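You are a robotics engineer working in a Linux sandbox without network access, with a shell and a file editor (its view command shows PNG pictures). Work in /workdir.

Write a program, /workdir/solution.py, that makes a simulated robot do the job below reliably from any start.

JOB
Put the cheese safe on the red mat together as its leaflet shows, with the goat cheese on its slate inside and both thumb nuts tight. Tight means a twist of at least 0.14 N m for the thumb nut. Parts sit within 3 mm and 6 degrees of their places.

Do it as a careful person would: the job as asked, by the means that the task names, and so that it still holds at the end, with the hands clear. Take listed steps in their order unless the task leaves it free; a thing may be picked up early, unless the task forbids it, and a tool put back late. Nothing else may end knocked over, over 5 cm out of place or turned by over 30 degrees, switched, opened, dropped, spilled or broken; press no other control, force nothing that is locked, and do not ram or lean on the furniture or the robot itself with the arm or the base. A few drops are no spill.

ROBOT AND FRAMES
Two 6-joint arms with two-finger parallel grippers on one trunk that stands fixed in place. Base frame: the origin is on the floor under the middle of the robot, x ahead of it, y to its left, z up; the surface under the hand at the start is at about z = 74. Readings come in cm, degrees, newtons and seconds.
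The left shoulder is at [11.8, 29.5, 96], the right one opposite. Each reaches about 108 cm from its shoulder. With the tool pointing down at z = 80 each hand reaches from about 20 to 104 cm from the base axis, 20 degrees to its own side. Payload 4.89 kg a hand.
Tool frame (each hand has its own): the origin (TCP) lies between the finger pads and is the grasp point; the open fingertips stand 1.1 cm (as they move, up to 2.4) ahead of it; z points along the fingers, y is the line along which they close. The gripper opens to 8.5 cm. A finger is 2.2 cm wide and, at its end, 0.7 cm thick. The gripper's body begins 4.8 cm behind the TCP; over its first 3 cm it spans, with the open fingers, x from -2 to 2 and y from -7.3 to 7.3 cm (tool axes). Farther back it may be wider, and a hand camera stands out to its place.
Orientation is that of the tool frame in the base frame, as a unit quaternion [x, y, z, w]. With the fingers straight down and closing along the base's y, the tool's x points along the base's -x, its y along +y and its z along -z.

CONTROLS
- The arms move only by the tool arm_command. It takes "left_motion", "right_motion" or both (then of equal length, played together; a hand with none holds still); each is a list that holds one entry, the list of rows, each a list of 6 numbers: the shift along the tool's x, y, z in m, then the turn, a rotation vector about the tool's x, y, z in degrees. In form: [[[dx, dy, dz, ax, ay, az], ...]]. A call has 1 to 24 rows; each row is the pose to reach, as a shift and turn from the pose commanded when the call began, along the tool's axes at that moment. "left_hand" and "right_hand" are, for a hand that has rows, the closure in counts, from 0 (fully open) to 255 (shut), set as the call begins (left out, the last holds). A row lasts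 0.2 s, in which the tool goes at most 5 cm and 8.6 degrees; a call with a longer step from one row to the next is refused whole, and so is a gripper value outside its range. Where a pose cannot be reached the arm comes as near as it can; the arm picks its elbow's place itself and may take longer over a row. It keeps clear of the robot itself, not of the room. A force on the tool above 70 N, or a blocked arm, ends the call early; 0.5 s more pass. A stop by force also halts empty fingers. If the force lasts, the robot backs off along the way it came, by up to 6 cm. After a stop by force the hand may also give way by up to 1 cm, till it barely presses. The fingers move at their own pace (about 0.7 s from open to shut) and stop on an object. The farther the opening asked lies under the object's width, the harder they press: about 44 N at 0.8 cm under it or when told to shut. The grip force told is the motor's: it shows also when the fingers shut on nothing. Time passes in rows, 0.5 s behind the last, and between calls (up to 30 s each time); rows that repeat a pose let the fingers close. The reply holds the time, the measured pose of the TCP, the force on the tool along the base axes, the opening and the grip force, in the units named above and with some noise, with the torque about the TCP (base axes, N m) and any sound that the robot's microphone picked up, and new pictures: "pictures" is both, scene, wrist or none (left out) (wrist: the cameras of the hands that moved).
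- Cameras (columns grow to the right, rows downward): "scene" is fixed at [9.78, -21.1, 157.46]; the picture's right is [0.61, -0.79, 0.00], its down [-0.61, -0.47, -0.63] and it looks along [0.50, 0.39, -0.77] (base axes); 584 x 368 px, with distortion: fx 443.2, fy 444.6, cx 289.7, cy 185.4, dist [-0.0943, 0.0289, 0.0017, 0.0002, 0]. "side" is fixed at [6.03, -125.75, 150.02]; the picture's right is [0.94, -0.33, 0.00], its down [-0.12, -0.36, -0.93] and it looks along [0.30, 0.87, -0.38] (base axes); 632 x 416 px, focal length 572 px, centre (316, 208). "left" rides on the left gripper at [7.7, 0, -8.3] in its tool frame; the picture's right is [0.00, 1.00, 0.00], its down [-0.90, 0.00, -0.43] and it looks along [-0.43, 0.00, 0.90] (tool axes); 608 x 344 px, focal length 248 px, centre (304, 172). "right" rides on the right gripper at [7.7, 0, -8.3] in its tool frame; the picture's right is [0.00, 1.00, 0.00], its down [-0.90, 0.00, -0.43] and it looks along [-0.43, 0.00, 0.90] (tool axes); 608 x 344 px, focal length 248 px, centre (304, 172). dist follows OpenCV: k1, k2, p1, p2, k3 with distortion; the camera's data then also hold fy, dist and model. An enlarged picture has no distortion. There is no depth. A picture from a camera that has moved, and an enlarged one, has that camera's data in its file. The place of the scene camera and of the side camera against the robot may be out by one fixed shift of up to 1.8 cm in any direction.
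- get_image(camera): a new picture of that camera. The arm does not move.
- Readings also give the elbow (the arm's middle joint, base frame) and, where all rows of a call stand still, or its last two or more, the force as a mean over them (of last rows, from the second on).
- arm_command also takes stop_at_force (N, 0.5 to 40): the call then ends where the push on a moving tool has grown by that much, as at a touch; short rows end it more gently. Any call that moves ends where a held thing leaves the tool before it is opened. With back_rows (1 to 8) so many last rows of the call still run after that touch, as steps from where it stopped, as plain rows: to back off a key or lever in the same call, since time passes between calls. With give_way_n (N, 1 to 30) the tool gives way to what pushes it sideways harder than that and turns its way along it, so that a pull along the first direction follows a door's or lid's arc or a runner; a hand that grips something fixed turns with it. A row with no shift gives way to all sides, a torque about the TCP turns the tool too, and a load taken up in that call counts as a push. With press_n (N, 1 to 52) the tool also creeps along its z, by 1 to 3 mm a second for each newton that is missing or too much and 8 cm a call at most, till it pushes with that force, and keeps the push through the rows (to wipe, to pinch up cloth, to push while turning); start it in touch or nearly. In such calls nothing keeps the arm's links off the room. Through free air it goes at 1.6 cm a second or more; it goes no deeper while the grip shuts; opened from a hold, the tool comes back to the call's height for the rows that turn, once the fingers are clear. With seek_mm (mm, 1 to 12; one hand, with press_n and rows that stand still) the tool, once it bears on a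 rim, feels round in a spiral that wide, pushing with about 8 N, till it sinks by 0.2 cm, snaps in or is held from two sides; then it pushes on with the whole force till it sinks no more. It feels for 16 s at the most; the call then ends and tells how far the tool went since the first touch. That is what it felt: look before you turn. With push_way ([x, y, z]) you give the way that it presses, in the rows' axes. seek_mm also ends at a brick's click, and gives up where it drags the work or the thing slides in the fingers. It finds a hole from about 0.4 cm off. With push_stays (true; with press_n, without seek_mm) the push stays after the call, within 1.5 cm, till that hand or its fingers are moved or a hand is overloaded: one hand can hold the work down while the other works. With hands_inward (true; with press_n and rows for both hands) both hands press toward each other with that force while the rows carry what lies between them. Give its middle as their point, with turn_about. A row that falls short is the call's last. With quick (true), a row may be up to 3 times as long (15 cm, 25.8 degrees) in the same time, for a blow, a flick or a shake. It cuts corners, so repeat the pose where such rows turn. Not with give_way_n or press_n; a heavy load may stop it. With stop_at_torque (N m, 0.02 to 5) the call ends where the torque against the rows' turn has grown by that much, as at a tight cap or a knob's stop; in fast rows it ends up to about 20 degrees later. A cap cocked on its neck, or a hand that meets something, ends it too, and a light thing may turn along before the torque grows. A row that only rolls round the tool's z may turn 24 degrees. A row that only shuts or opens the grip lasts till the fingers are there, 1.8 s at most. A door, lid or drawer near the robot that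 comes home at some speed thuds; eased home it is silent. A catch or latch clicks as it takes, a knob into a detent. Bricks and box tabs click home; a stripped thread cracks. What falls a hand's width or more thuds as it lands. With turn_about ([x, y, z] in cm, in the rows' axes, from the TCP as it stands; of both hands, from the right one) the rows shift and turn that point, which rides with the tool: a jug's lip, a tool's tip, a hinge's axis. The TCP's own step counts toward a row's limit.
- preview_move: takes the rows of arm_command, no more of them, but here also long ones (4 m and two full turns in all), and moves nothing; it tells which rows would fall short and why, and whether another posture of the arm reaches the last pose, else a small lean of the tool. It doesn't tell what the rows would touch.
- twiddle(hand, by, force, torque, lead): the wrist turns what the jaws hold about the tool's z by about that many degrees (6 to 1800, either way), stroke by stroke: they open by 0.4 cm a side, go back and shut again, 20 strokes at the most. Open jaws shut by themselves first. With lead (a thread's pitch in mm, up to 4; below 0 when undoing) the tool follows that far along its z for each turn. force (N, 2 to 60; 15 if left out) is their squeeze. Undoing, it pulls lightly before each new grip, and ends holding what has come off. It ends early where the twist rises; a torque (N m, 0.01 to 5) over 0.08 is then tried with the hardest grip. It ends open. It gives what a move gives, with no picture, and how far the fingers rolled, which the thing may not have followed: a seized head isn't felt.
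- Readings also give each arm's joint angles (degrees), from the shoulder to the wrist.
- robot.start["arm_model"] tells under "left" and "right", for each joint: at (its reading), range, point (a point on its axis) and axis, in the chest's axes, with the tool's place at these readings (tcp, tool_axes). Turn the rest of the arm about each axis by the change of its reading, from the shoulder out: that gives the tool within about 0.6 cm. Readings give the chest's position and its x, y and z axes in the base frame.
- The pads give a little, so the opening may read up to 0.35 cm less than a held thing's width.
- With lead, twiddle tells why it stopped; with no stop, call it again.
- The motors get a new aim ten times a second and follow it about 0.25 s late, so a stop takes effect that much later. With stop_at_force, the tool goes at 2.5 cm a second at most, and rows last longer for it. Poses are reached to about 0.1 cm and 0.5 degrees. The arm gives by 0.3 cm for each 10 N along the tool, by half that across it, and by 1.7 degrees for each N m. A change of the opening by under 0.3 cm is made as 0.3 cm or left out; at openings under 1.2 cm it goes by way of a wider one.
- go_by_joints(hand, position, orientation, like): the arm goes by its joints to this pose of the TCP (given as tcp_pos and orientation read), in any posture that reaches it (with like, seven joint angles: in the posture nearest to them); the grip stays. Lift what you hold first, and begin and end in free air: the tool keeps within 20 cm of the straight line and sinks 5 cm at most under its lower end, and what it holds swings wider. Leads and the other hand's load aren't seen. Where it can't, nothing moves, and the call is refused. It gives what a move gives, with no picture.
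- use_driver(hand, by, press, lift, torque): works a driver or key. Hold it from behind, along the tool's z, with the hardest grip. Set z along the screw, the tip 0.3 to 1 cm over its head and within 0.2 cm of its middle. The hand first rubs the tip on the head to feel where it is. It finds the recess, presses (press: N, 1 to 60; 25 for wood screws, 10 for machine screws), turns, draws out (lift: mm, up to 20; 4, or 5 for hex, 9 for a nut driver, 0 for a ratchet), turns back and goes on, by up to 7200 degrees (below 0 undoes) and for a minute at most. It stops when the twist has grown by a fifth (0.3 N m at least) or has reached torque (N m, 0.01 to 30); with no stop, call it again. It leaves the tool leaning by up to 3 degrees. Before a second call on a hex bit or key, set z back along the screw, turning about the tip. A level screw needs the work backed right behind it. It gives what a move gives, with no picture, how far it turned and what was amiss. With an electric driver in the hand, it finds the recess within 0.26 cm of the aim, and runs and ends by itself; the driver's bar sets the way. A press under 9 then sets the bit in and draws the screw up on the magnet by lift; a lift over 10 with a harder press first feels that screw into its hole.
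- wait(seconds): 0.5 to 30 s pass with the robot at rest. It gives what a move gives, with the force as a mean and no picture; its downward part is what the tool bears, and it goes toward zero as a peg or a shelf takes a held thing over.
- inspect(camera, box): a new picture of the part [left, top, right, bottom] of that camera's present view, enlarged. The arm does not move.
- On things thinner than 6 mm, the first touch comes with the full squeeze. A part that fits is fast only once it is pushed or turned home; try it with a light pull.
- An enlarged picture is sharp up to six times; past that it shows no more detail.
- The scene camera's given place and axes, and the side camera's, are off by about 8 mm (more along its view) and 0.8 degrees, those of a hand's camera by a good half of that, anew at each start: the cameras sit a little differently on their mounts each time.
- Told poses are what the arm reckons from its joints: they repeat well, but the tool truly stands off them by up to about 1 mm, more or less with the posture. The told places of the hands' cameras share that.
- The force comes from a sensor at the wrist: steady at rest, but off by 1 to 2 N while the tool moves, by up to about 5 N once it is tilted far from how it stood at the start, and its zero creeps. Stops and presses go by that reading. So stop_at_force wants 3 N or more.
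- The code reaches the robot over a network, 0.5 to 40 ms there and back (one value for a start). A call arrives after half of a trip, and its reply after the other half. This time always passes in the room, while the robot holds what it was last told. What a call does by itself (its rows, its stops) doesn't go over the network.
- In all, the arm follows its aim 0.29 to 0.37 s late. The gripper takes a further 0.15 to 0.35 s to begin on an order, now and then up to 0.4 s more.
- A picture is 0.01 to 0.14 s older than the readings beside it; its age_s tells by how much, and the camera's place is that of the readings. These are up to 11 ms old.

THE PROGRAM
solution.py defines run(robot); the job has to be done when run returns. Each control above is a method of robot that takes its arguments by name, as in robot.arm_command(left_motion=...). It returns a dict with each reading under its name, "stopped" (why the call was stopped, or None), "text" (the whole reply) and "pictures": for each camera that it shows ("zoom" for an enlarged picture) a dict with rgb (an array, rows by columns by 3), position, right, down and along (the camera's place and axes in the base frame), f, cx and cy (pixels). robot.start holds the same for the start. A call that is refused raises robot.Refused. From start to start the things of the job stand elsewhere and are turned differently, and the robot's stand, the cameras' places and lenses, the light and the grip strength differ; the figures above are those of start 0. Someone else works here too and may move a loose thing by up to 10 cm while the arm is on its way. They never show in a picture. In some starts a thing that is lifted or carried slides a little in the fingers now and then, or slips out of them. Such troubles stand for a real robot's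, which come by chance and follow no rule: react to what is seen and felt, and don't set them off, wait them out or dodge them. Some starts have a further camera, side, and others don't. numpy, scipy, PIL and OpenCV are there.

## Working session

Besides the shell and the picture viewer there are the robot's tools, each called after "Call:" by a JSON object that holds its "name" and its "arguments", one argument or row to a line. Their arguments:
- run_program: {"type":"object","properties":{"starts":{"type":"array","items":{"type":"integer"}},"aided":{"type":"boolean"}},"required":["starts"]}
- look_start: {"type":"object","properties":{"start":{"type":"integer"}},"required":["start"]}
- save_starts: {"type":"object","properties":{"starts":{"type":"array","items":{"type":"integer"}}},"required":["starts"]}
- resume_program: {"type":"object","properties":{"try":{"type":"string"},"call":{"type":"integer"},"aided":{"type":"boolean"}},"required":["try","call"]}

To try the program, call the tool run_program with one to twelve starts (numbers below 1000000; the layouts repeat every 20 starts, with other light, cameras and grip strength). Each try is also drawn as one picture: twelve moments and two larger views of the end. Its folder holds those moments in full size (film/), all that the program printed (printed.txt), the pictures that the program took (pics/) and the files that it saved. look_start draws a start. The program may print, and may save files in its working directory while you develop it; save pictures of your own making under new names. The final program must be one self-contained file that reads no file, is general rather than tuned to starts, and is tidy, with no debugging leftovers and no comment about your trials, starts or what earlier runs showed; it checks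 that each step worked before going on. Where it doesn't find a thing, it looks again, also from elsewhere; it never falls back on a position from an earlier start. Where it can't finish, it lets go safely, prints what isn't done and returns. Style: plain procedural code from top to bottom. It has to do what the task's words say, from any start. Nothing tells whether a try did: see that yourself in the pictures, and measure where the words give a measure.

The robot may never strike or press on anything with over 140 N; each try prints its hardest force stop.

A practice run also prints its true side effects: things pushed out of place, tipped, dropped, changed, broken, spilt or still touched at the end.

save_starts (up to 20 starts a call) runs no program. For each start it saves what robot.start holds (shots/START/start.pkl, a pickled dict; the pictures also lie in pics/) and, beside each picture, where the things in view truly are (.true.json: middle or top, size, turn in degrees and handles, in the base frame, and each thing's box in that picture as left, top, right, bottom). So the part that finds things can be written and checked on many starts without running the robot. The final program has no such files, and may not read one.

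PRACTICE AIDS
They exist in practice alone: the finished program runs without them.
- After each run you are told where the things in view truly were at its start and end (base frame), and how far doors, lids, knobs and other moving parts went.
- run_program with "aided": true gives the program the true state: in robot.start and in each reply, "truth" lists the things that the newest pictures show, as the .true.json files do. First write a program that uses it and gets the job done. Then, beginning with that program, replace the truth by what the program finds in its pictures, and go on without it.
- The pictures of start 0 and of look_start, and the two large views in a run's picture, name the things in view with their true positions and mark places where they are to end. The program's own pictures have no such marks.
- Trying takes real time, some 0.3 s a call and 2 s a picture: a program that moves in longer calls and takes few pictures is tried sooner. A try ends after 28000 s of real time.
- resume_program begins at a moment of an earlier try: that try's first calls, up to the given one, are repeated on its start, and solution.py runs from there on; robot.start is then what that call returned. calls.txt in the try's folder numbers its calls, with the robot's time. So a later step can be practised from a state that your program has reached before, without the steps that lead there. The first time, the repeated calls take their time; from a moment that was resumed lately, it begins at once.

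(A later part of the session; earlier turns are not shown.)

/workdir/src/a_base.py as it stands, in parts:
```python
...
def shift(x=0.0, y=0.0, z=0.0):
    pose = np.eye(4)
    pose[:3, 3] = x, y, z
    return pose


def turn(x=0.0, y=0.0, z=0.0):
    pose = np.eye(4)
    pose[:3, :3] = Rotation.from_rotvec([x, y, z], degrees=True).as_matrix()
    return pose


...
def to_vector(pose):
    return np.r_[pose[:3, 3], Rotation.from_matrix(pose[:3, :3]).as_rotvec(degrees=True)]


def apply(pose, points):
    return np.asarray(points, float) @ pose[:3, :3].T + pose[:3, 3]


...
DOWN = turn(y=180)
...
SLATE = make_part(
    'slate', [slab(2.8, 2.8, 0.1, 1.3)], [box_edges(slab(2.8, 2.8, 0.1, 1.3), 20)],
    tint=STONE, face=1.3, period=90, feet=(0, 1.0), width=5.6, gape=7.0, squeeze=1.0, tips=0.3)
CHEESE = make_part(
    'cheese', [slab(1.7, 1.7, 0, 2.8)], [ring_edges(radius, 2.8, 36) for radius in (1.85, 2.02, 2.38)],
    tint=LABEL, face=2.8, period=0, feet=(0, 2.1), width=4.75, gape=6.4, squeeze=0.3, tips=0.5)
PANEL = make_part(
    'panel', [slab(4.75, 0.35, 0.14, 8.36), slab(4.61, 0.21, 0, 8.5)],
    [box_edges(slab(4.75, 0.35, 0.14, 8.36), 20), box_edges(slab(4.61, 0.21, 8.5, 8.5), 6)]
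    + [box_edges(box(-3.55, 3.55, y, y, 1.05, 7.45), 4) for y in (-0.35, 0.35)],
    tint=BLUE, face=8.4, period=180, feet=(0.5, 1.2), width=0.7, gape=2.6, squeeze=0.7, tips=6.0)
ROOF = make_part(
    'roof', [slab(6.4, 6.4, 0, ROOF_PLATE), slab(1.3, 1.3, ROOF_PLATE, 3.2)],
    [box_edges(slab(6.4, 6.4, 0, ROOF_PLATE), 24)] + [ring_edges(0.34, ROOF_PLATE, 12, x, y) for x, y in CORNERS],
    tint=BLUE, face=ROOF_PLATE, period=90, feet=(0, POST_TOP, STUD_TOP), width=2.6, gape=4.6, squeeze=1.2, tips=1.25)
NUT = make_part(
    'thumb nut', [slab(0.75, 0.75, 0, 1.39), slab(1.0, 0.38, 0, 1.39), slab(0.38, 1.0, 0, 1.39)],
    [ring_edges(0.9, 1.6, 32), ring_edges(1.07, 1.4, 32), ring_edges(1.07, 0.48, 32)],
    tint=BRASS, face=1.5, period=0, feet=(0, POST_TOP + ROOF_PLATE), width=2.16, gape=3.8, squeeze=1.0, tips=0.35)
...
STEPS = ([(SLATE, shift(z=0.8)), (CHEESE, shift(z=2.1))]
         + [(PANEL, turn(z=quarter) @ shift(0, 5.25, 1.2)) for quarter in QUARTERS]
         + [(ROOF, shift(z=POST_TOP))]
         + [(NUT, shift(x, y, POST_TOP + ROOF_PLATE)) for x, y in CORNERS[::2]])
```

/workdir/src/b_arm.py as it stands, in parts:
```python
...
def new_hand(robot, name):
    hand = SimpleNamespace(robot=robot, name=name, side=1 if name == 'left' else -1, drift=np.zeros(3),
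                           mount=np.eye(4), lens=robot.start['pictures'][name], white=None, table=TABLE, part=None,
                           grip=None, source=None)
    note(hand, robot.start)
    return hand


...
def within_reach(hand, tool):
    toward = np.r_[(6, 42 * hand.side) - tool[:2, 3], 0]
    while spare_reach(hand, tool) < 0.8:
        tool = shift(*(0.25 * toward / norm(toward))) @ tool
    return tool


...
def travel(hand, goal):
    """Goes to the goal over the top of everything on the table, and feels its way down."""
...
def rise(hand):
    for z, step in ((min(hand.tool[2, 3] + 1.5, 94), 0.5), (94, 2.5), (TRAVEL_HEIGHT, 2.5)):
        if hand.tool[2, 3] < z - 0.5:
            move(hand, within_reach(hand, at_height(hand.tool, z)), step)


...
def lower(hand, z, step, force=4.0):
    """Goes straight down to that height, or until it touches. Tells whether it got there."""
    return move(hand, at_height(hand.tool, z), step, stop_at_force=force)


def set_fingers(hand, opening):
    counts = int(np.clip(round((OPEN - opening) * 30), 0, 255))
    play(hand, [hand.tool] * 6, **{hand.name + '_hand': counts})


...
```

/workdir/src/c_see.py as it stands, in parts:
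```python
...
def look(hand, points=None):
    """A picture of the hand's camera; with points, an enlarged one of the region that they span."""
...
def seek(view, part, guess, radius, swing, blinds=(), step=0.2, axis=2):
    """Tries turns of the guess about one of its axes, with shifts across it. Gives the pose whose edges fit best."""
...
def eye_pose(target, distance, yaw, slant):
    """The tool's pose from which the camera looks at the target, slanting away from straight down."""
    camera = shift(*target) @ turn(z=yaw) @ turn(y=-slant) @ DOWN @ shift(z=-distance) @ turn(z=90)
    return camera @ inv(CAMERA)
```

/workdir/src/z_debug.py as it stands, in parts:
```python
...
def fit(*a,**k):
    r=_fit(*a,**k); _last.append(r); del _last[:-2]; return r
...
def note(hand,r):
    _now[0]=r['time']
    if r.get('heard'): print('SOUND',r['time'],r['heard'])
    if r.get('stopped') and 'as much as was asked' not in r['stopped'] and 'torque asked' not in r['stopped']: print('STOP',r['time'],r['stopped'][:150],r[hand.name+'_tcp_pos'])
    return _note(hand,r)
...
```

```bash
cd /workdir; cat src/z_debug.py dev/build.sh dev/xb.sh dev/x_head.py dev/ed.py dev/rp.py dev/off.py; ls runs | tail -40; ls runs/039_start57 | head -30
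```

```text
np.set_printoptions(precision=2,suppress=True,linewidth=200)
import pickle as _pk
import builtins as _b
def print(*a):
    with open('log.txt','a') as f: _b.print(*a,file=f)
    if str(a[0]).startswith(('Setback','Not fin','The cheese','SOUND','STOP')): _b.print(f'{_now[0]:.0f}',*a)
_locate=locate; _n=[0]; _now=[0]; _fit=fit; _last=[]
def fit(*a,**k):
    r=_fit(*a,**k); _last.append(r); del _last[:-2]; return r
def locate(views,part,guess,*a,**k):
    pose,share=_locate(views,part,guess,*a,**k)
    ms=max(_last,key=lambda r:r[1])[2]; ims=[]
    for v in views:
        im=v.lens['rgb'][:,:,::-1].copy()
        for m in ms:
            if m.view is not v: continue
            u=project(m.view.lens,apply(inv(m.view.pose)@pose,m.points)); e=edge_errors(m,m.view.pose,pose)
            ok=(m.weight>0.15)&(abs(e)<0.03+0.5/m.scale)
            for p,o in zip(u,ok): cv2.circle(im,(int((p[0]-.5)*16),int((p[1]-.5)*16)),14,(0,255,0) if o else (255,0,255),-1,cv2.LINE_AA,4)
        ims.append(cv2.resize(im,(608,344)))
    _n[0]+=1
    cv2.imwrite(f'fit{_n[0]:03d}_{part.name[:5]}.jpg',np.hstack(ims[:2]),[cv2.IMWRITE_JPEG_QUALITY,88])
    if share<0.72: _pk.dump(([{k:x for k,x in vars(v).items() if k!='image'} for v in views],part.name,guess,a,k),open(f'fit{_n[0]:03d}.pkl','wb'))
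    print(f'  [{_n[0]:03d} t={_now[0]:.0f} {part.name} {share:.2f}/{min(r[1] for r in _last):.2f} n={sum(len(m.points) for m in ms)} {to_vector(pose)}]')
    return pose,share
_note=note
def note(hand,r):
    _now[0]=r['time']
    if r.get('heard'): print('SOUND',r['time'],r['heard'])
    if r.get('stopped') and 'as much as was asked' not in r['stopped'] and 'torque asked' not in r['stopped']: print('STOP',r['time'],r['stopped'][:150],r[hand.name+'_tcp_pos'])
    return _note(hand,r)
_photo=photograph_table
def photograph_table(job):
    vs=_photo(job)
    cv2.imwrite(f'survey{job.surveys}.jpg',np.vstack([np.hstack([vs[i].lens['rgb'],vs[i+3].lens['rgb']]) for i in (2,1,0)])[:,:,::-1])
    _pk.dump(([{k:x for k,x in vars(v).items() if k!='image'} for v in vs],job.frame,len(job.done)),open(f'survey{job.surveys}.pkl','wb'))
    return vs
_survey=survey
def survey(job):
    _survey(job); print('SURVEY',job.surveys,to_vector(job.frame)[[0,1,5]],[(p.name,to_vector(q)[[0,1,2,5]].round(1).tolist()) for p,q in job.loose])
_install=install
def dump_job(job,tag):
    P=[SLATE,CHEESE,PANEL,ROOF,NUT]; ix=lambda p:[q is p for q in P].index(True)
    d=dict(frame=job.frame,loose=[(ix(p),q) for p,q in job.loose],clutter=job.clutter,n=len(job.done),surveys=job.surveys,
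           hands=[{k:(dict(v,rgb=v['rgb'].shape) if k=='lens' else v) for k,v in vars(h).items() if k in('drift','mount','lens','white','table')} for h in job.hands])
    _pk.dump(d,open(f'job_{tag}.pkl','wb'))
def install(job,*a):
    dump_job(job,f'{len(job.done)}_{_now[0]:.1f}'); return _install(job,*a)
cd /workdir; cat src/a_base.py src/b_arm.py src/c_see.py src/d_find.py src/e_steps.py src/z_debug.py > solution.py; python -c "import solution"; python -m pyflakes solution.py 2>/dev/null; date
cd /workdir; cat src/a_base.py src/b_arm.py src/c_see.py src/d_find.py src/e_steps.py dev/x_head.py dev/$1.py > solution.py; python -c "import solution"
np.set_printoptions(precision=2,suppress=True,linewidth=200)
def truth(hand,tag=''):
    r=hand.reply; T={}
    for t in hand.robot.get_image(camera=hand.name)['truth']: T.setdefault(t['name'],[]).append(t)
    f=T['cheese safe frame'][0]; c=T.get('goat cheese box',[None])[0]
    n=min(T['thumb nut'],key=lambda t:norm(np.array(t['centre'])-hand.tool[:3,3]))
    print(tag,'| frame',f['centre'][:2],f['yaw'],f['tilt'],'ch',c and np.array(c['centre'][:2])-f['centre'][:2],'nut',n['centre'],n['yaw'],n['tilt'],'tool',hand.tool[:3,3],round(yaw_of(hand.tool@DOWN)),'tz',r[hand.name+'_ft_torque'][2],hand.opening)
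    return f,n
def busy(robot):
    n=min(('left','right'),key=lambda n:robot.start[n+'_tcp_pos'][2])
    robot.start.setdefault('pictures',{}).setdefault(n,None)
    return new_hand(robot,n)
def sub(f,a,b,n=1):
    s=open(f).read(); assert s.count(a)>=1,(f,a); assert n!=1 or s.count(a)==1,(f,a,s.count(a)); open(f,'w').write(s.replace(a,b))
def between(f,a,b,new):
    s=open(f).read(); i=s.index(a); j=s.index(b,i); open(f,'w').write(s[:i]+new+s[j:])
A,B,C,D,E,Z=['/workdir/src/'+f for f in('a_base.py','b_arm.py','c_see.py','d_find.py','e_steps.py','z_debug.py')]
import json,re,os
exec(open('/workdir/dev/off.py').read())
def pic(f,mount=np.eye(4),opening=2.2):
    j=json.load(open(f[:-3]+'json')); j['rgb']=cv2.imread(f)[:,:,::-1].copy()
    told=shift(*j['position']); told[:3,:3]=Rotation.from_matrix(np.c_[j['right'],j['down'],j['along']]).as_matrix()
    tool=told@inv(CAMERA)
    return mk(dict(lens=j,told=told,pose=told@mount,tool=tool,blinds=[(tool,finger_boxes(opening))]))
def pics(d):
    calls=[l.split() for l in open(d+'/calls.txt')]
    fs=sorted(glob.glob(d+'/pics/*.png'),key=lambda f:int(f.split('/')[-1].split('_')[0])); fs=[f for f in fs if not f.split('/')[-1].startswith('000')]
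    return list(zip(fs,[float(c[1]) for c in calls if c[-1] in('inspect','get_image')]))
def mounts(d):
    if os.path.exists(d+'/mounts.pkl'): return pickle.load(open(d+'/mounts.pkl','rb'))
    F=from_vector(np.array(re.search(r'studs \[.*?\] \[(.*?)\]',open(d+'/log.txt').read()).group(1).split(),float)); P=pics(d); out={}
    for name,k in(('left',6),('right',13)):
        ms=[]
        for f,t in P[k:k+7]:
            v=pic(f,opening=8.5); st=[seek(v,FRAME,shift(z=z)@F,2.5,6,step=.25) for z in(-1.2,-.4,.4,1.2)]
            _,sh,fo=max((fit([v],FRAME,s,(1,1,1,.5,.5,8)) for s in st),key=lambda r:r[1]); ms+=fo if sh>.7 else []
        x=np.zeros(12); g=at_height(upright(F),TABLE)
        for span in(1,.3,.1,.06):
            x=solve(ms,lambda v:np.concatenate([edge_errors(m,m.view.told@from_vector(v[6:]),g@from_vector(v[:6])) for m in ms]),x,(2,2,.05,.1,.1,10)+(.5,)*6,span)
        out[name]=from_vector(x[6:])
    pickle.dump(out,open(d+'/mounts.pkl','wb')); return out
def fits(d):
    o=[]
    for l in open(d+'/log.txt'):
        m=re.match(r'\s+\[(\d+) t=(\d+) (.*?) ([\d.]+)/([\d.]+) n=(\d+) \[(.*?)\]',l)
        if m: o.append(SimpleNamespace(k=int(m[1]),t=int(m[2]),name=m[3],share=float(m[4]),n=int(m[6]),pose=from_vector(np.array(m[7].split(),float))))
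    return o
import sys,pickle,time,glob
src=''.join(open('/workdir/src/'+f).read() for f in('a_base.py','b_arm.py','c_see.py','d_find.py'))
exec(src)
cv2.setNumThreads(1)
np.set_printoptions(precision=3,suppress=True,linewidth=200)
def mk(d,mount=None):
    v=SimpleNamespace(**d); v.image=cv2.GaussianBlur(v.lens['rgb'].astype(np.float32),(0,0),0.7)
    if mount is not None: v.pose=v.told@mount
    return v
def rundir(s): return glob.glob(f'/workdir/runs/01[456]_start{s}')[0]
def survey_data(s,mounts=None):
    v,t=pickle.load(open(rundir(s)+'/survey.pkl','rb'))
    return [mk(d,mounts and mounts[d['hand']]) for d in v],t
def calib_data(s): return [mk(d) for d in pickle.load(open(rundir(s)+'/calib.pkl','rb'))]
def true_poses(t,name): return [shift(*x['centre'][:2],x['foot_top_z'][0])@turn(z=x['yaw']) for x in t if x['name']==name]
def draw(m,pose,k=2,im=None):
    if im is None: im=cv2.resize(m.view.lens['rgb'][:,:,::-1],None,fx=k,fy=k,interpolation=cv2.INTER_CUBIC)
    u=project(m.view.lens,apply(inv(m.view.pose)@pose,m.points)); e=edge_errors(m,m.view.pose,pose)
    ok=(m.weight>0.15)&(abs(e)<0.03+0.5/m.scale)
    for p,o in zip(u,ok): cv2.circle(im,(int((p[0]*k-.5)*16),int((p[1]*k-.5)*16)),18,(0,255,0) if o else (255,0,255),-1,cv2.LINE_AA,4)
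    return im
018_start32
018_start33
018_start34
018_start35
018_start37
018_start38
019_start28
020_start28
021_start28
022_start28
023_start28
024_start28
025_start28
026_start28
027_start30
028_start28
029_start28
030_start28
031_start28
032_start28
033_start36
033_start48
034_start48
035_start48
036_start40
036_start41
036_start42
036_start43
036_start44
036_start45
036_start50
036_start51
036_start54
036_start55
037_start55
038_start40
039_start56
039_start57
039_start58
039_start59
calls.txt
film
film.png
fit001_frame.jpg
fit002_slate.jpg
fit003_slate.jpg
fit004_slate.jpg
fit005_frame.jpg
fit006_slate.jpg
fit007_frame.jpg
fit008_frame.jpg
fit009_slate.jpg
fit010_chees.jpg
fit011_chees.jpg
fit012_chees.jpg
fit013_frame.jpg
fit014_chees.jpg
fit015_frame.jpg
fit016_frame.jpg
fit017_chees.jpg
fit018_panel.jpg
fit019_panel.jpg
fit020_panel.jpg
fit021_frame.jpg
fit022_frame.jpg
fit023.pkl
fit023_panel.jpg
fit024_panel.jpg
fit025_panel.jpg
fit026_panel.jpg
```

```bash
cd /workdir; grep -n "" runs/039_start57/log.txt | sed -n '95,200p' | cut -c1-220
```

```text
95:  [050 t=638 thumb nut 0.93/0.93 n=81 [76.47  4.97 74.02  0.26 -0.41 -0.  ]]
96:  [051 t=661 thumb nut 0.96/0.96 n=136 [70.98  1.4  88.67  0.12 -1.01  9.32]]
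97:in hand [ 0.06  0.01  0.05 -0.02 -0.96 -0.  ] 0.96
98:  [052 t=661 roof 0.97/0.97 n=95 [ 64.38   5.82  83.83   0.02   0.01 -80.73]]
99:  [053 t=662 thumb nut 0.93/0.93 n=68 [70.63  1.36 87.49  0.23  0.21  9.32]]
100:in hand [ 0.03  0.01  0.08 -0.03 -0.78 -0.  ] 0.93
101:  [054 t=662 stud tip 1.00/1.00 n=32 [70.62  1.27 85.43  0.02 -0.    9.27]]
102:tip [-0.02 -0.05  0.  ] 1.0
103:  [055 t=671 thumb nut 0.93/0.93 n=68 [70.62  1.3  85.78  0.15 -0.23  9.14]]
104:in hand [ 0.03  0.01  0.09 -0.03 -0.74 -0.  ] 0.93
105:over stud [ 0.    0.03  1.1   0.11 -0.23 -0.13]
106:  [056 t=689 roof 0.91/0.90 n=176 [ 64.39   5.81  83.81   0.     0.01 -80.76]]
107:  [057 t=689 thumb nut 0.70/0.39 n=130 [ 70.79   1.31  85.08   0.71  -0.53 -80.76]]
108:  [058 t=689 thumb nut 0.81/0.81 n=134 [ 70.62   1.27  85.24   0.39  -0.16 -80.76]]
109:  [059 t=689 thumb nut 0.82/0.82 n=134 [ 70.62   1.27  85.25   0.46  -0.16 -80.76]]
110:sits thumb nut [ 0.03 -0.04  0.59  0.42  0.15 -0.  ] 0.82
111:grip thumb nut left [ 70.65   1.3   85.05 -80.76] roll 1 clear 0.74 lean 0
112:  [060 t=697 thumb nut 1.00/0.99 n=82 [ 70.58   1.32  85.43  -0.03  -0.42 -80.76]]
113:  [061 t=700 thumb nut 0.99/0.99 n=81 [ 70.56   1.3   85.46   0.09  -0.53 -80.76]]
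114:twiddle {'by': 1800, 'force': 15, 'torque': 0.06, 'lead': 1.0} None 1050.0 7 [  70.71    1.12   88.16   -0.86   -1.03 -170.82]
115:STOP 835.0 the grip shut on nothing [70.4, 1.28, 88.7]
116:twiddle {'by': 1800, 'force': 15, 'torque': 0.06, 'lead': 1.0} the grip shut on nothing 720.0 5 [70.58  1.21 88.39 -1.38  0.11  9.53]
117:STOP 837.2 the jaws are shut, and hold nothing [70.41, 1.28, 88.7]
118:twiddle {'by': 1800, 'force': 15, 'torque': 0.06, 'lead': 1.0} the jaws are shut, and hold nothing 0.0 0 [70.59  1.21 88.39 -1.38  0.11  9.53]
119:STOP 839.4 the jaws are shut, and hold nothing [70.41, 1.28, 88.7]
120:twiddle {'by': 1800, 'force': 15, 'torque': 0.06, 'lead': 1.0} the jaws are shut, and hold nothing 0.0 0 [70.59  1.21 88.39 -1.38  0.11  9.53]
121:STOP 841.5 the jaws are shut, and hold nothing [70.41, 1.28, 88.7]
122:twiddle {'by': 1800, 'force': 15, 'torque': 0.06, 'lead': 1.0} the jaws are shut, and hold nothing 0.0 0 [70.59  1.21 88.39 -1.38  0.11  9.53]
123:  [062 t=851 roof 0.89/0.89 n=122 [ 64.34   5.68  83.8   -0.    -0.   -81.33]]
124:Setback: a thumb nut is not tight
125:  [063 t=859 roof 0.89/0.89 n=116 [ 64.33   5.69  83.8   -0.    -0.   -81.38]]
126:SURVEY 3 [ 64.33   5.69 -81.38] [('thumb nut', [58.8, -28.5, 74.0, 0.0]), ('thumb nut', [57.0, -54.8, 74.0, 0.0])]
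127:  [064 t=894 roof 0.96/0.96 n=151 [ 64.41   5.68  83.81   0.01   0.02 -81.4 ]]
128:  [065 t=894 thumb nut 0.91/0.91 n=76 [ 70.57   1.18  84.77   0.24  -0.25 -81.4 ]]
129:  [066 t=894 thumb nut 0.89/0.87 n=76 [ 70.55   1.18  84.79   0.26  -0.26 -81.4 ]]
130:  [067 t=894 thumb nut 0.74/0.32 n=86 [ 70.21   1.13  85.18   0.09  -0.08 -81.4 ]]
131:sits thumb nut [-0.08 -0.04  0.11  0.32 -0.05  0.  ] 0.91
132:grip thumb nut left [ 70.62   1.1   85.05 -81.4 ] roll 1 clear 0.73 lean 0
133:  [068 t=902 thumb nut 0.99/0.35 n=82 [ 70.49   1.23  84.99   0.05  -0.2  -81.4 ]]
134:  [069 t=906 thumb nut 0.93/0.93 n=81 [ 70.47   1.22  85.     0.2   -0.52 -81.4 ]]
135:twiddle {'by': 1800, 'force': 15, 'torque': 0.06, 'lead': 1.0} the twist at the wrist rose to the torque asked for 351.0 5 [ 70.51   0.95  87.78  -1.18   0.12 -46.67]
136:twiddle {'by': 200, 'torque': 0.2} the twist at the wrist rose to the torque asked for 8.0 2 [ 70.5    0.94  87.79  -1.31  -0.12 -56.97]
137:  [070 t=970 roof 0.88/0.88 n=127 [ 64.26   5.65  83.8   -0.    -0.   -83.23]]
138:  [071 t=980 roof 0.95/0.95 n=214 [ 64.29   5.64  83.83   0.     0.02 -83.33]]
139:  [072 t=980 thumb nut 0.00/0.00 n=0 [ 70.34   0.86  84.68   0.     0.02 -83.33]]
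140:sits thumb nut [ 0. -0.  0.  0. -0.  0.] 0.0
141:  [073 t=990 roof 0.88/0.88 n=153 [ 64.27   5.64  83.84   0.     0.02 -83.39]]
142:  [074 t=990 thumb nut 0.80/0.80 n=164 [ 70.31   0.98  84.67  -0.31  -0.04 -83.39]]
143:sits thumb nut [-0.13  0.01 -0.02 -0.18 -0.23 -0.  ] 0.8
144:grip thumb nut right [ 58.75 -28.5   74.     0.  ] roll 10 clear 2.88 lean 0
145:  [075 t=1005 thumb nut 0.34/0.34 n=83 [ 58.84 -28.55  74.04   0.12  -0.07   0.  ]]
146:Setback: the thumb nut is not where it seemed to be
147:  [076 t=1016 roof 0.98/0.98 n=63 [ 64.35   5.71  83.8   -0.    -0.   -83.23]]
148:SURVEY 4 [ 64.35   5.71 -83.23] [('thumb nut', [70.2, 17.2, 74.0, 0.0])]
149:  [077 t=1054 roof 0.93/0.93 n=158 [ 64.33   5.66  83.8    0.01   0.02 -83.28]]
150:  [078 t=1054 thumb nut 0.17/0.14 n=164 [ 58.08  10.    84.82   0.11   0.01 -83.28]]
151:  [079 t=1054 thumb nut 0.22/0.15 n=166 [ 58.19  10.75  84.99   0.06  -0.07 -83.28]]
152:  [080 t=1054 thumb nut 0.21/0.20 n=165 [ 58.29  10.54  85.32  -0.16  -0.04 -83.28]]
153:sits thumb nut [-0.33 -0.05  0.33  0.09 -0.03 -0.  ] 0.22
154:  [081 t=1066 roof 0.89/0.89 n=193 [ 64.29   5.65  83.82   0.    -0.   -83.28]]
155:  [082 t=1066 thumb nut 0.27/0.19 n=164 [ 58.19  10.86  84.55  -0.09  -0.02 -83.28]]
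156:  [083 t=1066 thumb nut 0.27/0.21 n=165 [ 58.4   10.68  84.88  -0.03   0.01 -83.28]]
157:  [084 t=1066 thumb nut 0.26/0.22 n=165 [ 58.24  10.5   85.15   0.01   0.01 -83.28]]
158:sits thumb nut [-0.43  0.   -0.12 -0.05 -0.07 -0.  ] 0.27
159:grip thumb nut left [70.25 17.25 74.    0.  ] roll -60 clear 0.38 lean 0
160:  [085 t=1078 thumb nut 0.91/0.90 n=82 [70.12 17.13 74.05 -0.11 -0.1   0.  ]]
161:  [086 t=1083 thumb nut 0.93/0.93 n=81 [70.12 17.13 74.02  0.46  0.3   0.  ]]
162:  [087 t=1100 thumb nut 0.97/0.96 n=136 [58.32 10.55 88.62  0.25 -0.56  6.82]]
163:in hand [-0.    0.02 -0.05  0.   -0.63  0.  ] 0.97
164:  [088 t=1100 roof 0.95/0.95 n=147 [ 64.3    5.61  83.8   -0.01   0.01 -83.41]]
165:  [089 t=1102 thumb nut 1.00/1.00 n=68 [58.27 10.39 87.46 -0.14 -0.13  6.83]]
166:in hand [-0.03  0.02 -0.01  0.02 -0.51  0.  ] 1.0
167:  [090 t=1102 stud tip 1.00/1.00 n=32 [58.35 10.41 85.41  0.    0.01  6.59]]
168:tip [0.09 0.01 0.  ] 1.0
169:  [091 t=1112 thumb nut 0.96/0.96 n=68 [58.33 10.42 85.69  0.08  0.06  6.63]]
170:in hand [-0.03  0.03 -0.02  0.05 -0.43  0.  ] 0.96
171:over stud [-0.02  0.01  1.03  0.08  0.04  0.05]
172:  [092 t=1130 roof 0.93/0.93 n=178 [ 64.31   5.64  83.83  -0.01   0.02 -83.33]]
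173:  [093 t=1130 thumb nut 0.70/0.47 n=163 [ 58.42  10.62  85.06   0.3    0.14 -83.33]]
174:  [094 t=1130 thumb nut 0.75/0.42 n=163 [ 58.41  10.57  85.13   0.31   0.04 -83.33]]
175:  [095 t=1130 thumb nut 0.93/0.93 n=163 [ 58.37  10.45  85.31   0.22  -0.13 -83.33]]
176:sits thumb nut [-0.01  0.1   0.63  0.24  0.04 -0.  ] 0.93
177:grip thumb nut left [ 58.26  10.42  85.05 -83.33] roll -5 clear 0.72 lean 0
178:  [096 t=1138 thumb nut 0.99/0.98 n=82 [ 58.3   10.48  85.43   0.16  -0.51 -83.33]]
179:  [097 t=1141 thumb nut 0.96/0.96 n=81 [ 58.29  10.46  85.39   0.1   -0.33 -83.33]]
180:twiddle {'by': 1800, 'force': 15, 'torque': 0.06, 'lead': 1.0} None 1050.0 7 [  58.38   10.3    87.97   -1.56    0.17 -172.65]
181:twiddle {'by': 1800, 'force': 15, 'torque': 0.06, 'lead': 1.0} None 900.0 6 [  58.32   10.38   87.75   -0.69    0.86 -172.54]
182:twiddle {'by': 1800, 'force': 15, 'torque': 0.06, 'lead': 1.0} the twist at the wrist rose to the torque asked for 201.0 4 [ 58.27  10.41  87.77   0.69   0.81 -20.15]
183:twiddle {'by': 200, 'torque': 0.2} the twist at the wrist rose to the torque asked for 8.0 2 [ 58.27  10.42  87.78   0.58   0.81 -32.99]
184:  [098 t=1329 roof 0.87/0.86 n=123 [ 63.97   5.71  83.8   -0.    -0.   -83.56]]
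185:  [099 t=1338 roof 0.95/0.93 n=201 [ 64.02   5.7   83.83   0.     0.02 -83.77]]
186:  [100 t=1338 thumb nut 0.79/0.77 n=162 [ 58.14  10.55  84.67  -0.09   0.04 -83.77]]
187:sits thumb nut [-0.01  0.14 -0.01 -0.08 -0.04  0.  ] 0.79
188:The cheese safe is together and both thumb nuts are tight.
```

```bash
cd /workdir; grep -n "" runs/039_start56/log.txt | sed -n '30,110p' | cut -c1-220; ls runs/039_start56/*.pkl
```

```text
30:grip panel right [63.25 11.   74.5  94.02] roll 61 clear 1.15 lean 0
31:  [018 t=271 panel 0.90/0.89 n=119 [63.24 10.94 74.54 -0.05  0.12 95.09]]
32:  [019 t=275 panel 0.93/0.93 n=108 [63.28 10.96 74.56 -0.07 -0.02 94.98]]
33:  [020 t=292 panel 0.90/0.90 n=145 [83.44 -3.95 86.63 -0.02 -0.25 -2.76]]
34:in hand [ 0.07  0.01 -0.   -0.12 -0.18 -0.19] 0.9
35:  [021 t=292 frame 0.94/0.94 n=429 [ 83.65   1.28  74.01   0.02  -0.03 177.55]]
36:lowered True [-0.06 -0.06  9.15  0.2   0.05 -0.03]
37:lowered False [-0.01 -0.07  8.42  0.2   0.05 -0.03]
38:  [022 t=306 panel 0.82/0.77 n=95 [83.28 -4.   83.69  0.37  0.75 -2.56]]
39:in hand [-0.02  0.02  0.04 -0.06  0.33 -0.23] 0.82
40:  [023 t=309 panel 0.89/0.89 n=144 [83.52 -3.99 86.66 -0.27 -0.55 -2.57]]
41:in hand [ 0.07  0.02 -0.    0.   -0.21 -0.22] 0.89
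42:  [024 t=309 frame 0.95/0.95 n=426 [ 83.67   1.26  74.01   0.01  -0.05 177.44]]
43:lowered True [-0.08 -0.    9.06  0.08  0.13  0.05]
44:lowered True [-0.01 -0.01  7.95  0.08  0.13  0.05]
45:lowered True [-0.05 -0.04  0.5   0.08  0.13  0.05]
46:lowered False [-0.07 -0.04  0.04  0.08  0.13  0.05]
47:  [025 t=343 frame 0.82/0.82 n=778 [ 83.58   1.24  74.02   0.01  -0.   177.12]]
48:  [026 t=343 panel 0.92/0.92 n=189 [ 83.33  -3.95  75.27  -0.05   0.11 177.34]]
49:sits panel [-0.01 -0.06  0.05  0.07  0.04  0.21] 0.92
50:grip panel left [67.5  11.5  74.5  94.02] roll -79 clear 1.82 lean -24
51:  [027 t=358 panel 0.94/0.94 n=66 [67.51 11.58 74.52 -0.59 -0.41 95.11]]
52:  [028 t=363 panel 0.78/0.77 n=115 [67.45 11.56 74.54 -0.    0.06 95.3 ]]
53:  [029 t=379 panel 0.86/0.82 n=138 [ 88.8    0.96  86.69  -0.47   0.01 -93.02]]
54:in hand [-3.35 -0.02  0.72 -0.28 23.19 -0.02] 0.86
55:  [030 t=379 frame 0.95/0.95 n=344 [ 83.58   1.42  73.99   0.06  -0.01 177.45]]
56:lowered True [ 0.02 -0.02  9.06  0.35  0.1   0.03]
57:lowered True [ 0.04 -0.01  7.92  0.35 -0.05  0.03]
58:lowered True [-0.04 -0.02  0.54 -0.05  0.18 -0.05]
59:lowered False [-0.03 -0.02  0.06 -0.05  0.18 -0.05]
60:  [031 t=415 frame 0.92/0.92 n=664 [ 83.58   1.37  74.02   0.04  -0.   177.39]]
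61:  [032 t=415 panel 0.82/0.82 n=114 [ 88.79   1.01  75.04  -0.79   0.4  -92.99]]
62:sits panel [ 0.1   0.03 -0.18 -0.72 -0.26 -0.37] 0.82
63:grip panel left [55.   10.25 74.5  94.02] roll -66 clear 1.08 lean 0
64:  [033 t=423 panel 0.92/0.74 n=101 [54.86 10.36 74.56  0.16 -0.08 95.27]]
65:  [034 t=428 panel 0.89/0.88 n=118 [54.93 10.49 74.63  0.49 -0.87 95.31]]
66:SOUND 439.9 thud
67:STOP 439.9 stopped in row 4 (left hand): the held thing left the tool; the commanded pose is now the measured one [54.98, 10.49, 97.54]
68:Setback: the panel slipped out of the fingers
69:SOUND 443.2 thud
70:  [035 t=447 frame 0.83/0.83 n=189 [ 83.56   1.38  74.01   0.    -0.   177.41]]
71:SURVEY 3 [ 83.56   1.38 177.41] [('panel', [59.0, 10.8, 74.5, 94.0]), ('panel', [47.8, 30.0, 74.5, 3.6]), ('roof', [61.8, -17.5, 74.0, 47.4]), ('thumb nut', [71.2, -2.2, 74.0, 0.0]), ('thumb nut', [74.5, 13.2, 74.0, 0
72:  [036 t=490 frame 0.92/0.92 n=547 [ 83.55   1.36  74.02   0.04  -0.01 177.3 ]]
73:  [037 t=490 panel 0.25/0.21 n=148 [84.    6.37 75.25  0.4  -0.01 -6.93]]
74:sits panel [ 0.22 -0.25  0.03  0.39 -0.02 -4.23] 0.25
75:  [038 t=501 frame 0.88/0.88 n=495 [ 83.56   1.34  74.01   0.02  -0.01 177.33]]
76:  [039 t=501 panel 0.29/0.19 n=122 [83.8   6.57 75.17  0.06  0.05 -3.46]]
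77:sits panel [ 0.   -0.02 -0.04  0.05  0.04 -0.79] 0.29
78:grip panel left [59.   10.75 74.5  94.02] roll -68 clear 3.0 lean 0
79:  [040 t=512 panel 0.96/0.96 n=81 [59.15 10.76 74.56 -0.32 -0.68 95.55]]
80:  [041 t=516 panel 0.93/0.93 n=121 [59.16 10.86 74.61  0.14 -0.95 95.42]]
81:  [042 t=532 panel 0.91/0.91 n=141 [83.93  6.58 86.64 -0.3   0.21 -2.67]]
82:in hand [ 0.11 -0.02 -0.09 -0.33  0.09  0.03] 0.91
83:  [043 t=532 frame 0.93/0.93 n=377 [ 83.54   1.35  74.01   0.01  -0.03 177.39]]
84:lowered True [ 0.01 -0.05  9.07  0.   -0.24  0.01]
85:lowered True [ 0.04 -0.06  7.9   0.   -0.24  0.01]
86:lowered True [ 0.08 -0.06  0.45  0.   -0.24  0.01]
87:lowered False [ 0.07 -0.04  0.02  0.   -0.24  0.01]
88:  [044 t=565 frame 0.89/0.89 n=637 [ 83.56   1.34  74.01   0.01  -0.01 177.27]]
89:  [045 t=565 panel 0.83/0.81 n=206 [83.85  6.59 75.25 -0.14 -0.02 -2.85]]
90:sits panel [ 0.03  0.02  0.04 -0.14 -0.03 -0.12] 0.83
91:grip panel left [47.75 30.   74.5   3.62] roll 2 clear 3.0 lean 0
92:  [046 t=574 panel 0.38/0.35 n=120 [47.76 30.   74.51  0.11 -1.    3.06]]
93:Setback: the panel is not where it seemed to be
94:  [047 t=582 frame 0.89/0.89 n=179 [ 83.58   1.36  74.01   0.    -0.   177.36]]
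95:SURVEY 4 [ 83.58   1.36 177.36] [('panel', [47.2, 28.2, 74.5, 3.6]), ('roof', [61.8, -17.5, 74.0, 47.4]), ('thumb nut', [71.2, -2.2, 74.0, 0.0]), ('thumb nut', [74.2, 13.2, 74.0, 0.0])]
96:  [048 t=627 frame 0.88/0.88 n=562 [ 83.57   1.34  74.01   0.04  -0.01 177.37]]
97:  [049 t=627 panel 0.22/0.22 n=188 [78.31  1.88 75.27 -0.07  0.39 86.15]]
98:sits panel [ 0.32  0.03  0.05  0.18  0.31 -1.22] 0.22
99:  [050 t=638 frame 0.89/0.89 n=472 [ 83.57   1.33  74.01   0.02  -0.01 177.31]]
100:  [051 t=638 panel 0.35/0.34 n=197 [78.06  1.67 75.09 -0.08 -0.26 84.14]]
101:sits panel [ 0.07  0.29 -0.13 -0.23 -0.12 -3.16] 0.35
102:grip panel left [47.25 28.25 74.5   3.62] roll 4 clear 2.91 lean 0
103:  [052 t=647 panel 0.29/0.27 n=122 [47.24 28.34 74.52 -0.02  0.04  5.34]]
104:Setback: the panel is not where it seemed to be
105:  [053 t=655 frame 0.84/0.84 n=181 [ 83.55   1.36  74.01   0.    -0.   177.35]]
106:SURVEY 5 [ 83.55   1.36 177.35] [('panel', [43.8, 25.5, 74.5, 94.0]), ('roof', [61.8, -17.5, 74.0, 47.4]), ('thumb nut', [71.2, -2.2, 74.0, 0.0]), ('thumb nut', [74.2, 13.2, 74.0, 0.0])]
107:  [054 t=700 frame 0.89/0.89 n=568 [ 83.56   1.35  74.01   0.02  -0.   177.31]]
108:  [055 t=700 panel 0.28/0.21 n=196 [78.29  1.52 75.43 -0.34 -0.11 87.06]]
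109:sits panel [-0.07  0.05  0.22 -0.31  0.14 -0.26] 0.28
110:  [056 t=711 frame 0.88/0.88 n=499 [ 83.57   1.33  74.     0.    -0.01 177.35]]
runs/039_start56/fit009.pkl
runs/039_start56/fit037.pkl
runs/039_start56/fit039.pkl
runs/039_start56/fit046.pkl
runs/039_start56/fit049.pkl
runs/039_start56/fit051.pkl
runs/039_start56/fit052.pkl
runs/039_start56/fit055.pkl
runs/039_start56/fit057.pkl
runs/039_start56/fit058.pkl
runs/039_start56/fit061.pkl
runs/039_start56/fit063.pkl
runs/039_start56/fit064.pkl
runs/039_start56/fit067.pkl
runs/039_start56/fit069.pkl
runs/039_start56/fit070.pkl
runs/039_start56/fit071.pkl
runs/039_start56/fit074.pkl
runs/039_start56/fit076.pkl
runs/039_start56/fit077.pkl
runs/039_start56/fit080.pkl
runs/039_start56/fit082.pkl
runs/039_start56/fit083.pkl
runs/039_start56/fit086.pkl
runs/039_start56/fit088.pkl
runs/039_start56/fit089.pkl
runs/039_start56/job_0_122.3.pkl
runs/039_start56/job_1_193.5.pkl
runs/039_start56/job_2_261.1.pkl
runs/039_start56/job_3_343.2.pkl
runs/039_start56/job_4_414.9.pkl
runs/039_start56/job_4_471.3.pkl
runs/039_start56/job_5_1052.4.pkl
runs/039_start56/job_5_565.1.pkl
runs/039_start56/job_5_608.5.pkl
runs/039_start56/job_5_680.2.pkl
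runs/039_start56/job_5_754.7.pkl
runs/039_start56/job_5_824.4.pkl
runs/039_start56/job_5_905.5.pkl
runs/039_start56/job_5_980.0.pkl
runs/039_start56/survey1.pkl
runs/039_start56/survey10.pkl
runs/039_start56/survey2.pkl
runs/039_start56/survey3.pkl
runs/039_start56/survey4.pkl
runs/039_start56/survey5.pkl
runs/039_start56/survey6.pkl
runs/039_start56/survey7.pkl
runs/039_start56/survey8.pkl
runs/039_start56/survey9.pkl
```

```bash
cd /workdir; head -5 runs/039_start56/calls.txt; awk '$2>600 && $2<612' runs/039_start56/calls.txt; awk '$2>560 && $2<567' runs/039_start56/calls.txt; ls runs/036_start43/*.pkl | grep -v fit; grep -n "Setback\|SOUND\|STOP\|SURVEY" runs/036_start43/log.txt | cut -c1-250 | head -30
```

```text
1 2.3 s arm_command
2 5.1 s arm_command
3 8.0 s arm_command
4 8.0 s get_image
5 10.1 s arm_command
314 600.8 s arm_command
315 600.8 s get_image
316 602.9 s arm_command
317 602.9 s get_image
318 604.8 s arm_command
319 604.8 s get_image
320 608.5 s arm_command
293 561.2 s arm_command
294 563.1 s arm_command
295 565.1 s arm_command
296 565.1 s inspect
runs/036_start43/survey1.pkl
runs/036_start43/survey10.pkl
runs/036_start43/survey2.pkl
runs/036_start43/survey3.pkl
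runs/036_start43/survey4.pkl
runs/036_start43/survey5.pkl
runs/036_start43/survey6.pkl
runs/036_start43/survey7.pkl
runs/036_start43/survey8.pkl
runs/036_start43/survey9.pkl
3:SURVEY 2 [ 70.11  -4.56 170.  ] [('slate', [74.0, -31.8, 74.0, 77.4]), ('cheese', [73.2, -18.5, 74.0, 0.0]), ('panel', [64.0, 12.8, 74.5, 86.8]), ('panel', [68.2, 12.5, 74.5, 86.8]), ('panel', [72.2, 12.2, 74.5, 86.8]), ('panel', [59.8, 13.2, 74.5,
20:STOP 220.6 stopped in row 5 (right hand): the held thing left the tool; the commanded pose is now the measured one [73.09, -18.52, 87.07]
21:Setback: the cheese slipped out of the fingers
23:SURVEY 3 [ 70.1   -4.53 170.01] [('cheese', [73.5, -17.0, 74.0, 0.0]), ('panel', [59.8, 13.0, 74.5, 86.8]), ('panel', [68.2, 12.5, 74.5, 86.8]), ('panel', [64.0, 12.8, 74.5, 86.8]), ('panel', [72.2, 12.0, 74.5, 86.8]), ('roof', [56.8, -26.0, 74.0,
85:SOUND 574.3 thud
86:STOP 574.3 stopped in row 6 (left hand): the held thing left the tool; the commanded pose is now the measured one [72.48, 12.04, 94.06]
87:Setback: the panel slipped out of the fingers
89:SURVEY 4 [ 70.12  -4.54 170.01] [('panel', [71.5, 14.5, 74.5, 83.2]), ('roof', [56.8, -26.0, 74.0, 47.4]), ('thumb nut', [44.5, -9.0, 74.0, 0.0]), ('thumb nut', [59.8, -8.0, 74.0, 0.0])]
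98:Setback: the panel is not where it seemed to be
100:SURVEY 5 [ 70.12  -4.54 169.97] [('panel', [71.2, 13.5, 74.5, 86.8]), ('roof', [56.8, -26.0, 74.0, 47.4]), ('thumb nut', [59.8, -8.0, 74.0, 0.0]), ('thumb nut', [44.8, -9.2, 74.0, 0.0])]
146:Setback: the panel does not go into its place
148:SURVEY 6 [ 70.06  -4.42 169.24] [('panel', [71.2, 12.2, 74.5, 90.4]), ('roof', [56.8, -26.0, 74.0, 47.4]), ('thumb nut', [44.8, -9.2, 74.0, 0.0]), ('thumb nut', [59.8, -8.0, 74.0, 0.0])]
196:Setback: the panel does not go into its place
198:SURVEY 7 [ 69.9   -4.14 167.05] [('panel', [69.2, 17.8, 74.5, 68.7]), ('roof', [56.8, -26.0, 74.0, 47.4]), ('thumb nut', [59.8, -8.0, 74.0, 0.0]), ('thumb nut', [44.8, -9.2, 74.0, 0.0])]
207:Setback: the panel is not where it seemed to be
209:SURVEY 8 [ 69.9   -4.14 167.09] [('roof', [56.8, -26.0, 74.0, 47.4]), ('thumb nut', [44.8, -9.2, 74.0, 0.0]), ('thumb nut', [59.8, -7.8, 74.0, 0.0])]
216:Setback: no panel is to be seen
218:SURVEY 9 [ 69.91  -4.11 167.04] [('panel', [59.8, -28.2, 74.5, 50.6]), ('roof', [56.8, -26.0, 74.0, 47.4]), ('thumb nut', [44.8, -9.2, 74.0, 0.0]), ('thumb nut', [59.8, -8.0, 74.0, 0.0])]
227:Setback: the panel is not where it seemed to be
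229:SURVEY 10 [ 69.93  -4.11 167.09] [('panel', [53.8, -28.8, 74.5, 148.3]), ('roof', [56.8, -26.0, 74.0, 47.4]), ('thumb nut', [44.8, -9.2, 74.0, 0.0]), ('thumb nut', [59.8, -8.0, 74.0, 0.0])]
238:Setback: the panel is not where it seemed to be
```

View /workdir/runs/039_start56/survey5.jpg

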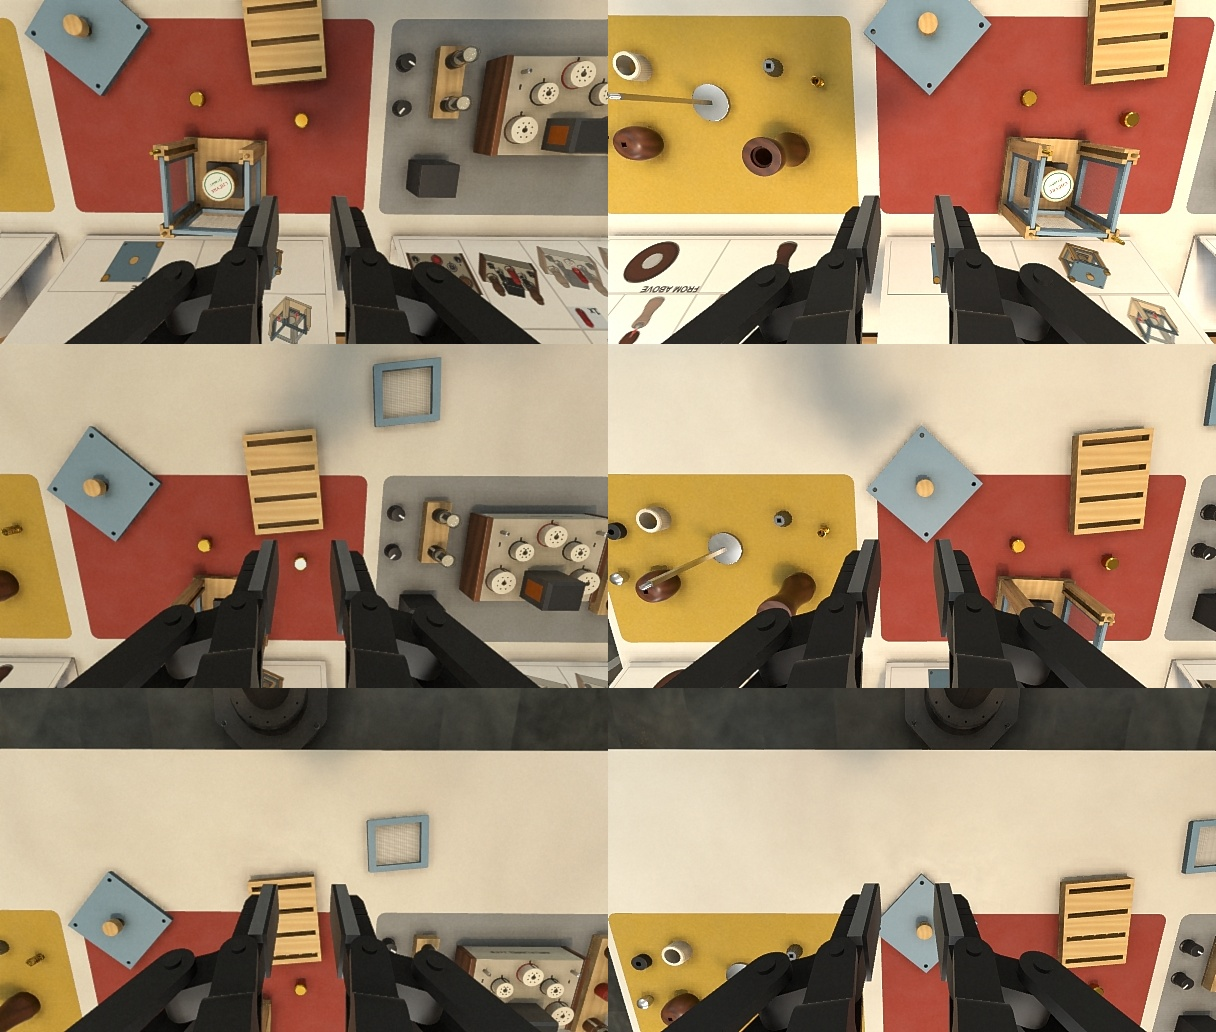

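```bash
cd /workdir; cat >> dev/x_head.py <<'EOF'
def restore(robot,d):
    """d = unpickled job dump (embedded)"""
    P=[SLATE,CHEESE,PANEL,ROOF,NUT]; hands=[]
    robot.start['pictures']={'left':None,'right':None}
    for n,h in zip(('left','right'),d['hands']):
        hand=new_hand(robot,n); vars(hand).update(h); hand.lens=dict(h['lens'],rgb=np.zeros(h['lens']['rgb'],np.uint8)); note(hand,robot.start); hands.append(hand)
    return SimpleNamespace(hands=hands,frame=d['frame'],loose=[(P[i],q) for i,q in d['loose']],clutter=d['clutter'],done=list(STEPS[:d['n']]),misses=[],surveys=d['surveys'],setbacks=0)
def things(hand,name,cam=None):
    return [t for t in hand.robot.get_image(camera=cam or hand.name)['truth'] if name in t['name']]
EOF
cat > dev/xj.sh <<'EOF'
# sh dev/xj.sh xN jobfile : experiment with an embedded job dump
cd /workdir; cat src/a_base.py src/b_arm.py src/c_see.py src/d_find.py src/e_steps.py src/z_debug.py dev/x_head.py > solution.py
python - "$2" <<'PY' >> solution.py
import sys,base64,zlib
print("import base64,zlib,pickle\nDUMP=pickle.loads(zlib.decompress(base64.b64decode(%r)))"%base64.b64encode(zlib.compress(open(sys.argv[1],'rb').read())))
PY
cat dev/$1.py >> solution.py; python -c "import solution"; python -m pyflakes solution.py | grep -v redefin
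EOF
cat > dev/x11.py <<'EOF'
print=_b.print
def run(robot):
    job=restore(robot,DUMP); L,R=job.hands
    travel(L,within_reach(L,eye_pose((48.1,28.8,74),25,0,25)))
    v=look(L); T=[t for t in things(L,'panel')]
    print(min(T,key=lambda t:t['centre'][2]))
    g=shift(48.1,28.8,L.table+.35)
    best=max((fit([v],PANEL,seek(v,PANEL,g@turn(z=y)@turn(x=90)@shift(z=-4.25),1.5,8,axis=1),(1,.3,1,2,8,2)) for y in(0,90)),key=lambda r:r[1])
    pose=best[0]; print(to_vector(pose),best[1],apply(pose,(0,0,4.25)),pose[:3,:3])
    c=apply(pose,(0,0,4.25))
    set_fingers(L,0)
    for name,p in(('table',(7.5,0,4.25)),('window',(0,0,4.25)),('rail',(4.15,0,4.25))):
        q=apply(pose,p); tool=shift(q[0],q[1],L.table+2.43+1.3)@DOWN
        travel(L,tool); lower(L,L.table+2.0,0.05,3.0)
        print(name,L.tool[:3,3],L.tool[2,3]-L.table-2.43,L.reply['left_contact_force'],L.opening)
        if name=='window': r=robot.inspect(camera='left',box=[204,120,404,233])
    rise(L)
EOF
sh dev/xj.sh x11 runs/039_start56/job_5_608.5.pkl
```

```text
python3.13: No module named pyflakes
```

Call:
{"name": "resume_program", "arguments": {
  "try": "039_start56",
  "call": 320,
  "aided": true
}}

```text
start 56: the program ran to its end; ended at 695 s after 33 calls; force stops 0; side effects: none; picture: runs/040_start56/film.png
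truly, at the start (base frame, cm): cheese safe frame middle [83.7, 1.4, 79.7], turned -2.0 degrees; cheese slate middle [79.1, -19.7, 74.6], turned 36.0 degrees; goat cheese box middle [83.5, -30.0, 75.4], turned -137.0 degrees; gauze panel middle [55.0, 10.3, 78.7], turned -85.0 degrees; gauze panel middle [59.2, 10.7, 78.7], turned -85.0 degrees; gauze panel middle [63.4, 11.1, 78.7], turned -85.0 degrees; gauze panel middle [67.5, 11.5, 78.7], turned -85.0 degrees; cheese safe roof middle [61.9, -17.5, 75.6], turned 48.0 degrees; thumb nut middle [74.4, 13.4, 74.8], turned -3.0 degrees; thumb nut middle [71.4, -2.3, 74.8], turned -89.0 degrees; small valve middle [66.0, 35.0, 77.7], turned -125.0 degrees; grinder spring middle [69.0, -33.5, 75.0], turned -90.0 degrees; grinder body middle [79.0, -38.5, 78.3], turned -90.0 degrees; grinding cone middle [67.0, -40.0, 74.9], turned -90.0 degrees; control knob middle [66.0, 28.7, 74.9], turned -30.0 degrees; small valve middle [72.0, 35.0, 77.7], turned -40.0 degrees
truly, at the end (base frame, cm): cheese safe frame middle [83.7, 1.3, 79.7], turned -3.0 degrees; cheese slate middle [83.7, 1.4, 75.4], turned 87.0 degrees; goat cheese box middle [83.8, 1.3, 77.5], turned -59.0 degrees; gauze panel middle [57.5, 27.1, 74.3], turned 95.0 degrees; gauze panel middle [84.0, 6.6, 79.4], turned -3.0 degrees; gauze panel middle [83.4, -3.9, 79.4], turned 178.0 degrees; gauze panel middle [88.9, 1.1, 79.4], turned -93.0 degrees; cheese safe roof middle [61.9, -17.5, 75.6], turned 48.0 degrees; thumb nut middle [74.4, 13.4, 74.8], turned -3.0 degrees; thumb nut middle [71.4, -2.3, 74.8], turned -89.0 degrees; small valve middle [66.0, 35.0, 77.7], turned -125.0 degrees; control knob middle [66.0, 28.7, 74.9], turned -30.0 degrees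; short valve holder middle [69.0, 35.0, 74.8], turned -90.0 degrees; small valve middle [72.0, 35.0, 77.7], turned -40.0 degrees; control knob middle [72.5, 28.7, 74.9], turned -130.0 degrees; panel holder middle [61.3, 10.9, 74.8], turned -85.0 degrees
{'name': 'gauze panel', 'centre': [48.1, 28.8, 74.3], 'size': [9.5, 0.7, 8.5], 'yaw': 96.0, 'tilt': 90, 'foot_top_z': [74.0, 74.7]}
[43.78 28.46 74.44 66.37 72.95 73.29] 0.9402985074626866 [48.02 28.85 74.46] [[-0.09 -0.01  1.  ]
 [ 1.    0.    0.09]
 [-0.    1.    0.01]]
table [47.35 36.3  76.33] -0.10627085297498029 [0.1, -0.7, 0.7] 0.0
window [48.03 28.94 76.73] 0.2937291470250112 [-0.1, -0.2, 0.7] 0.0
rail [47.59 33.   76.37] -0.06627085297498825 [0.4, -0.2, 0.7] 0.0
```

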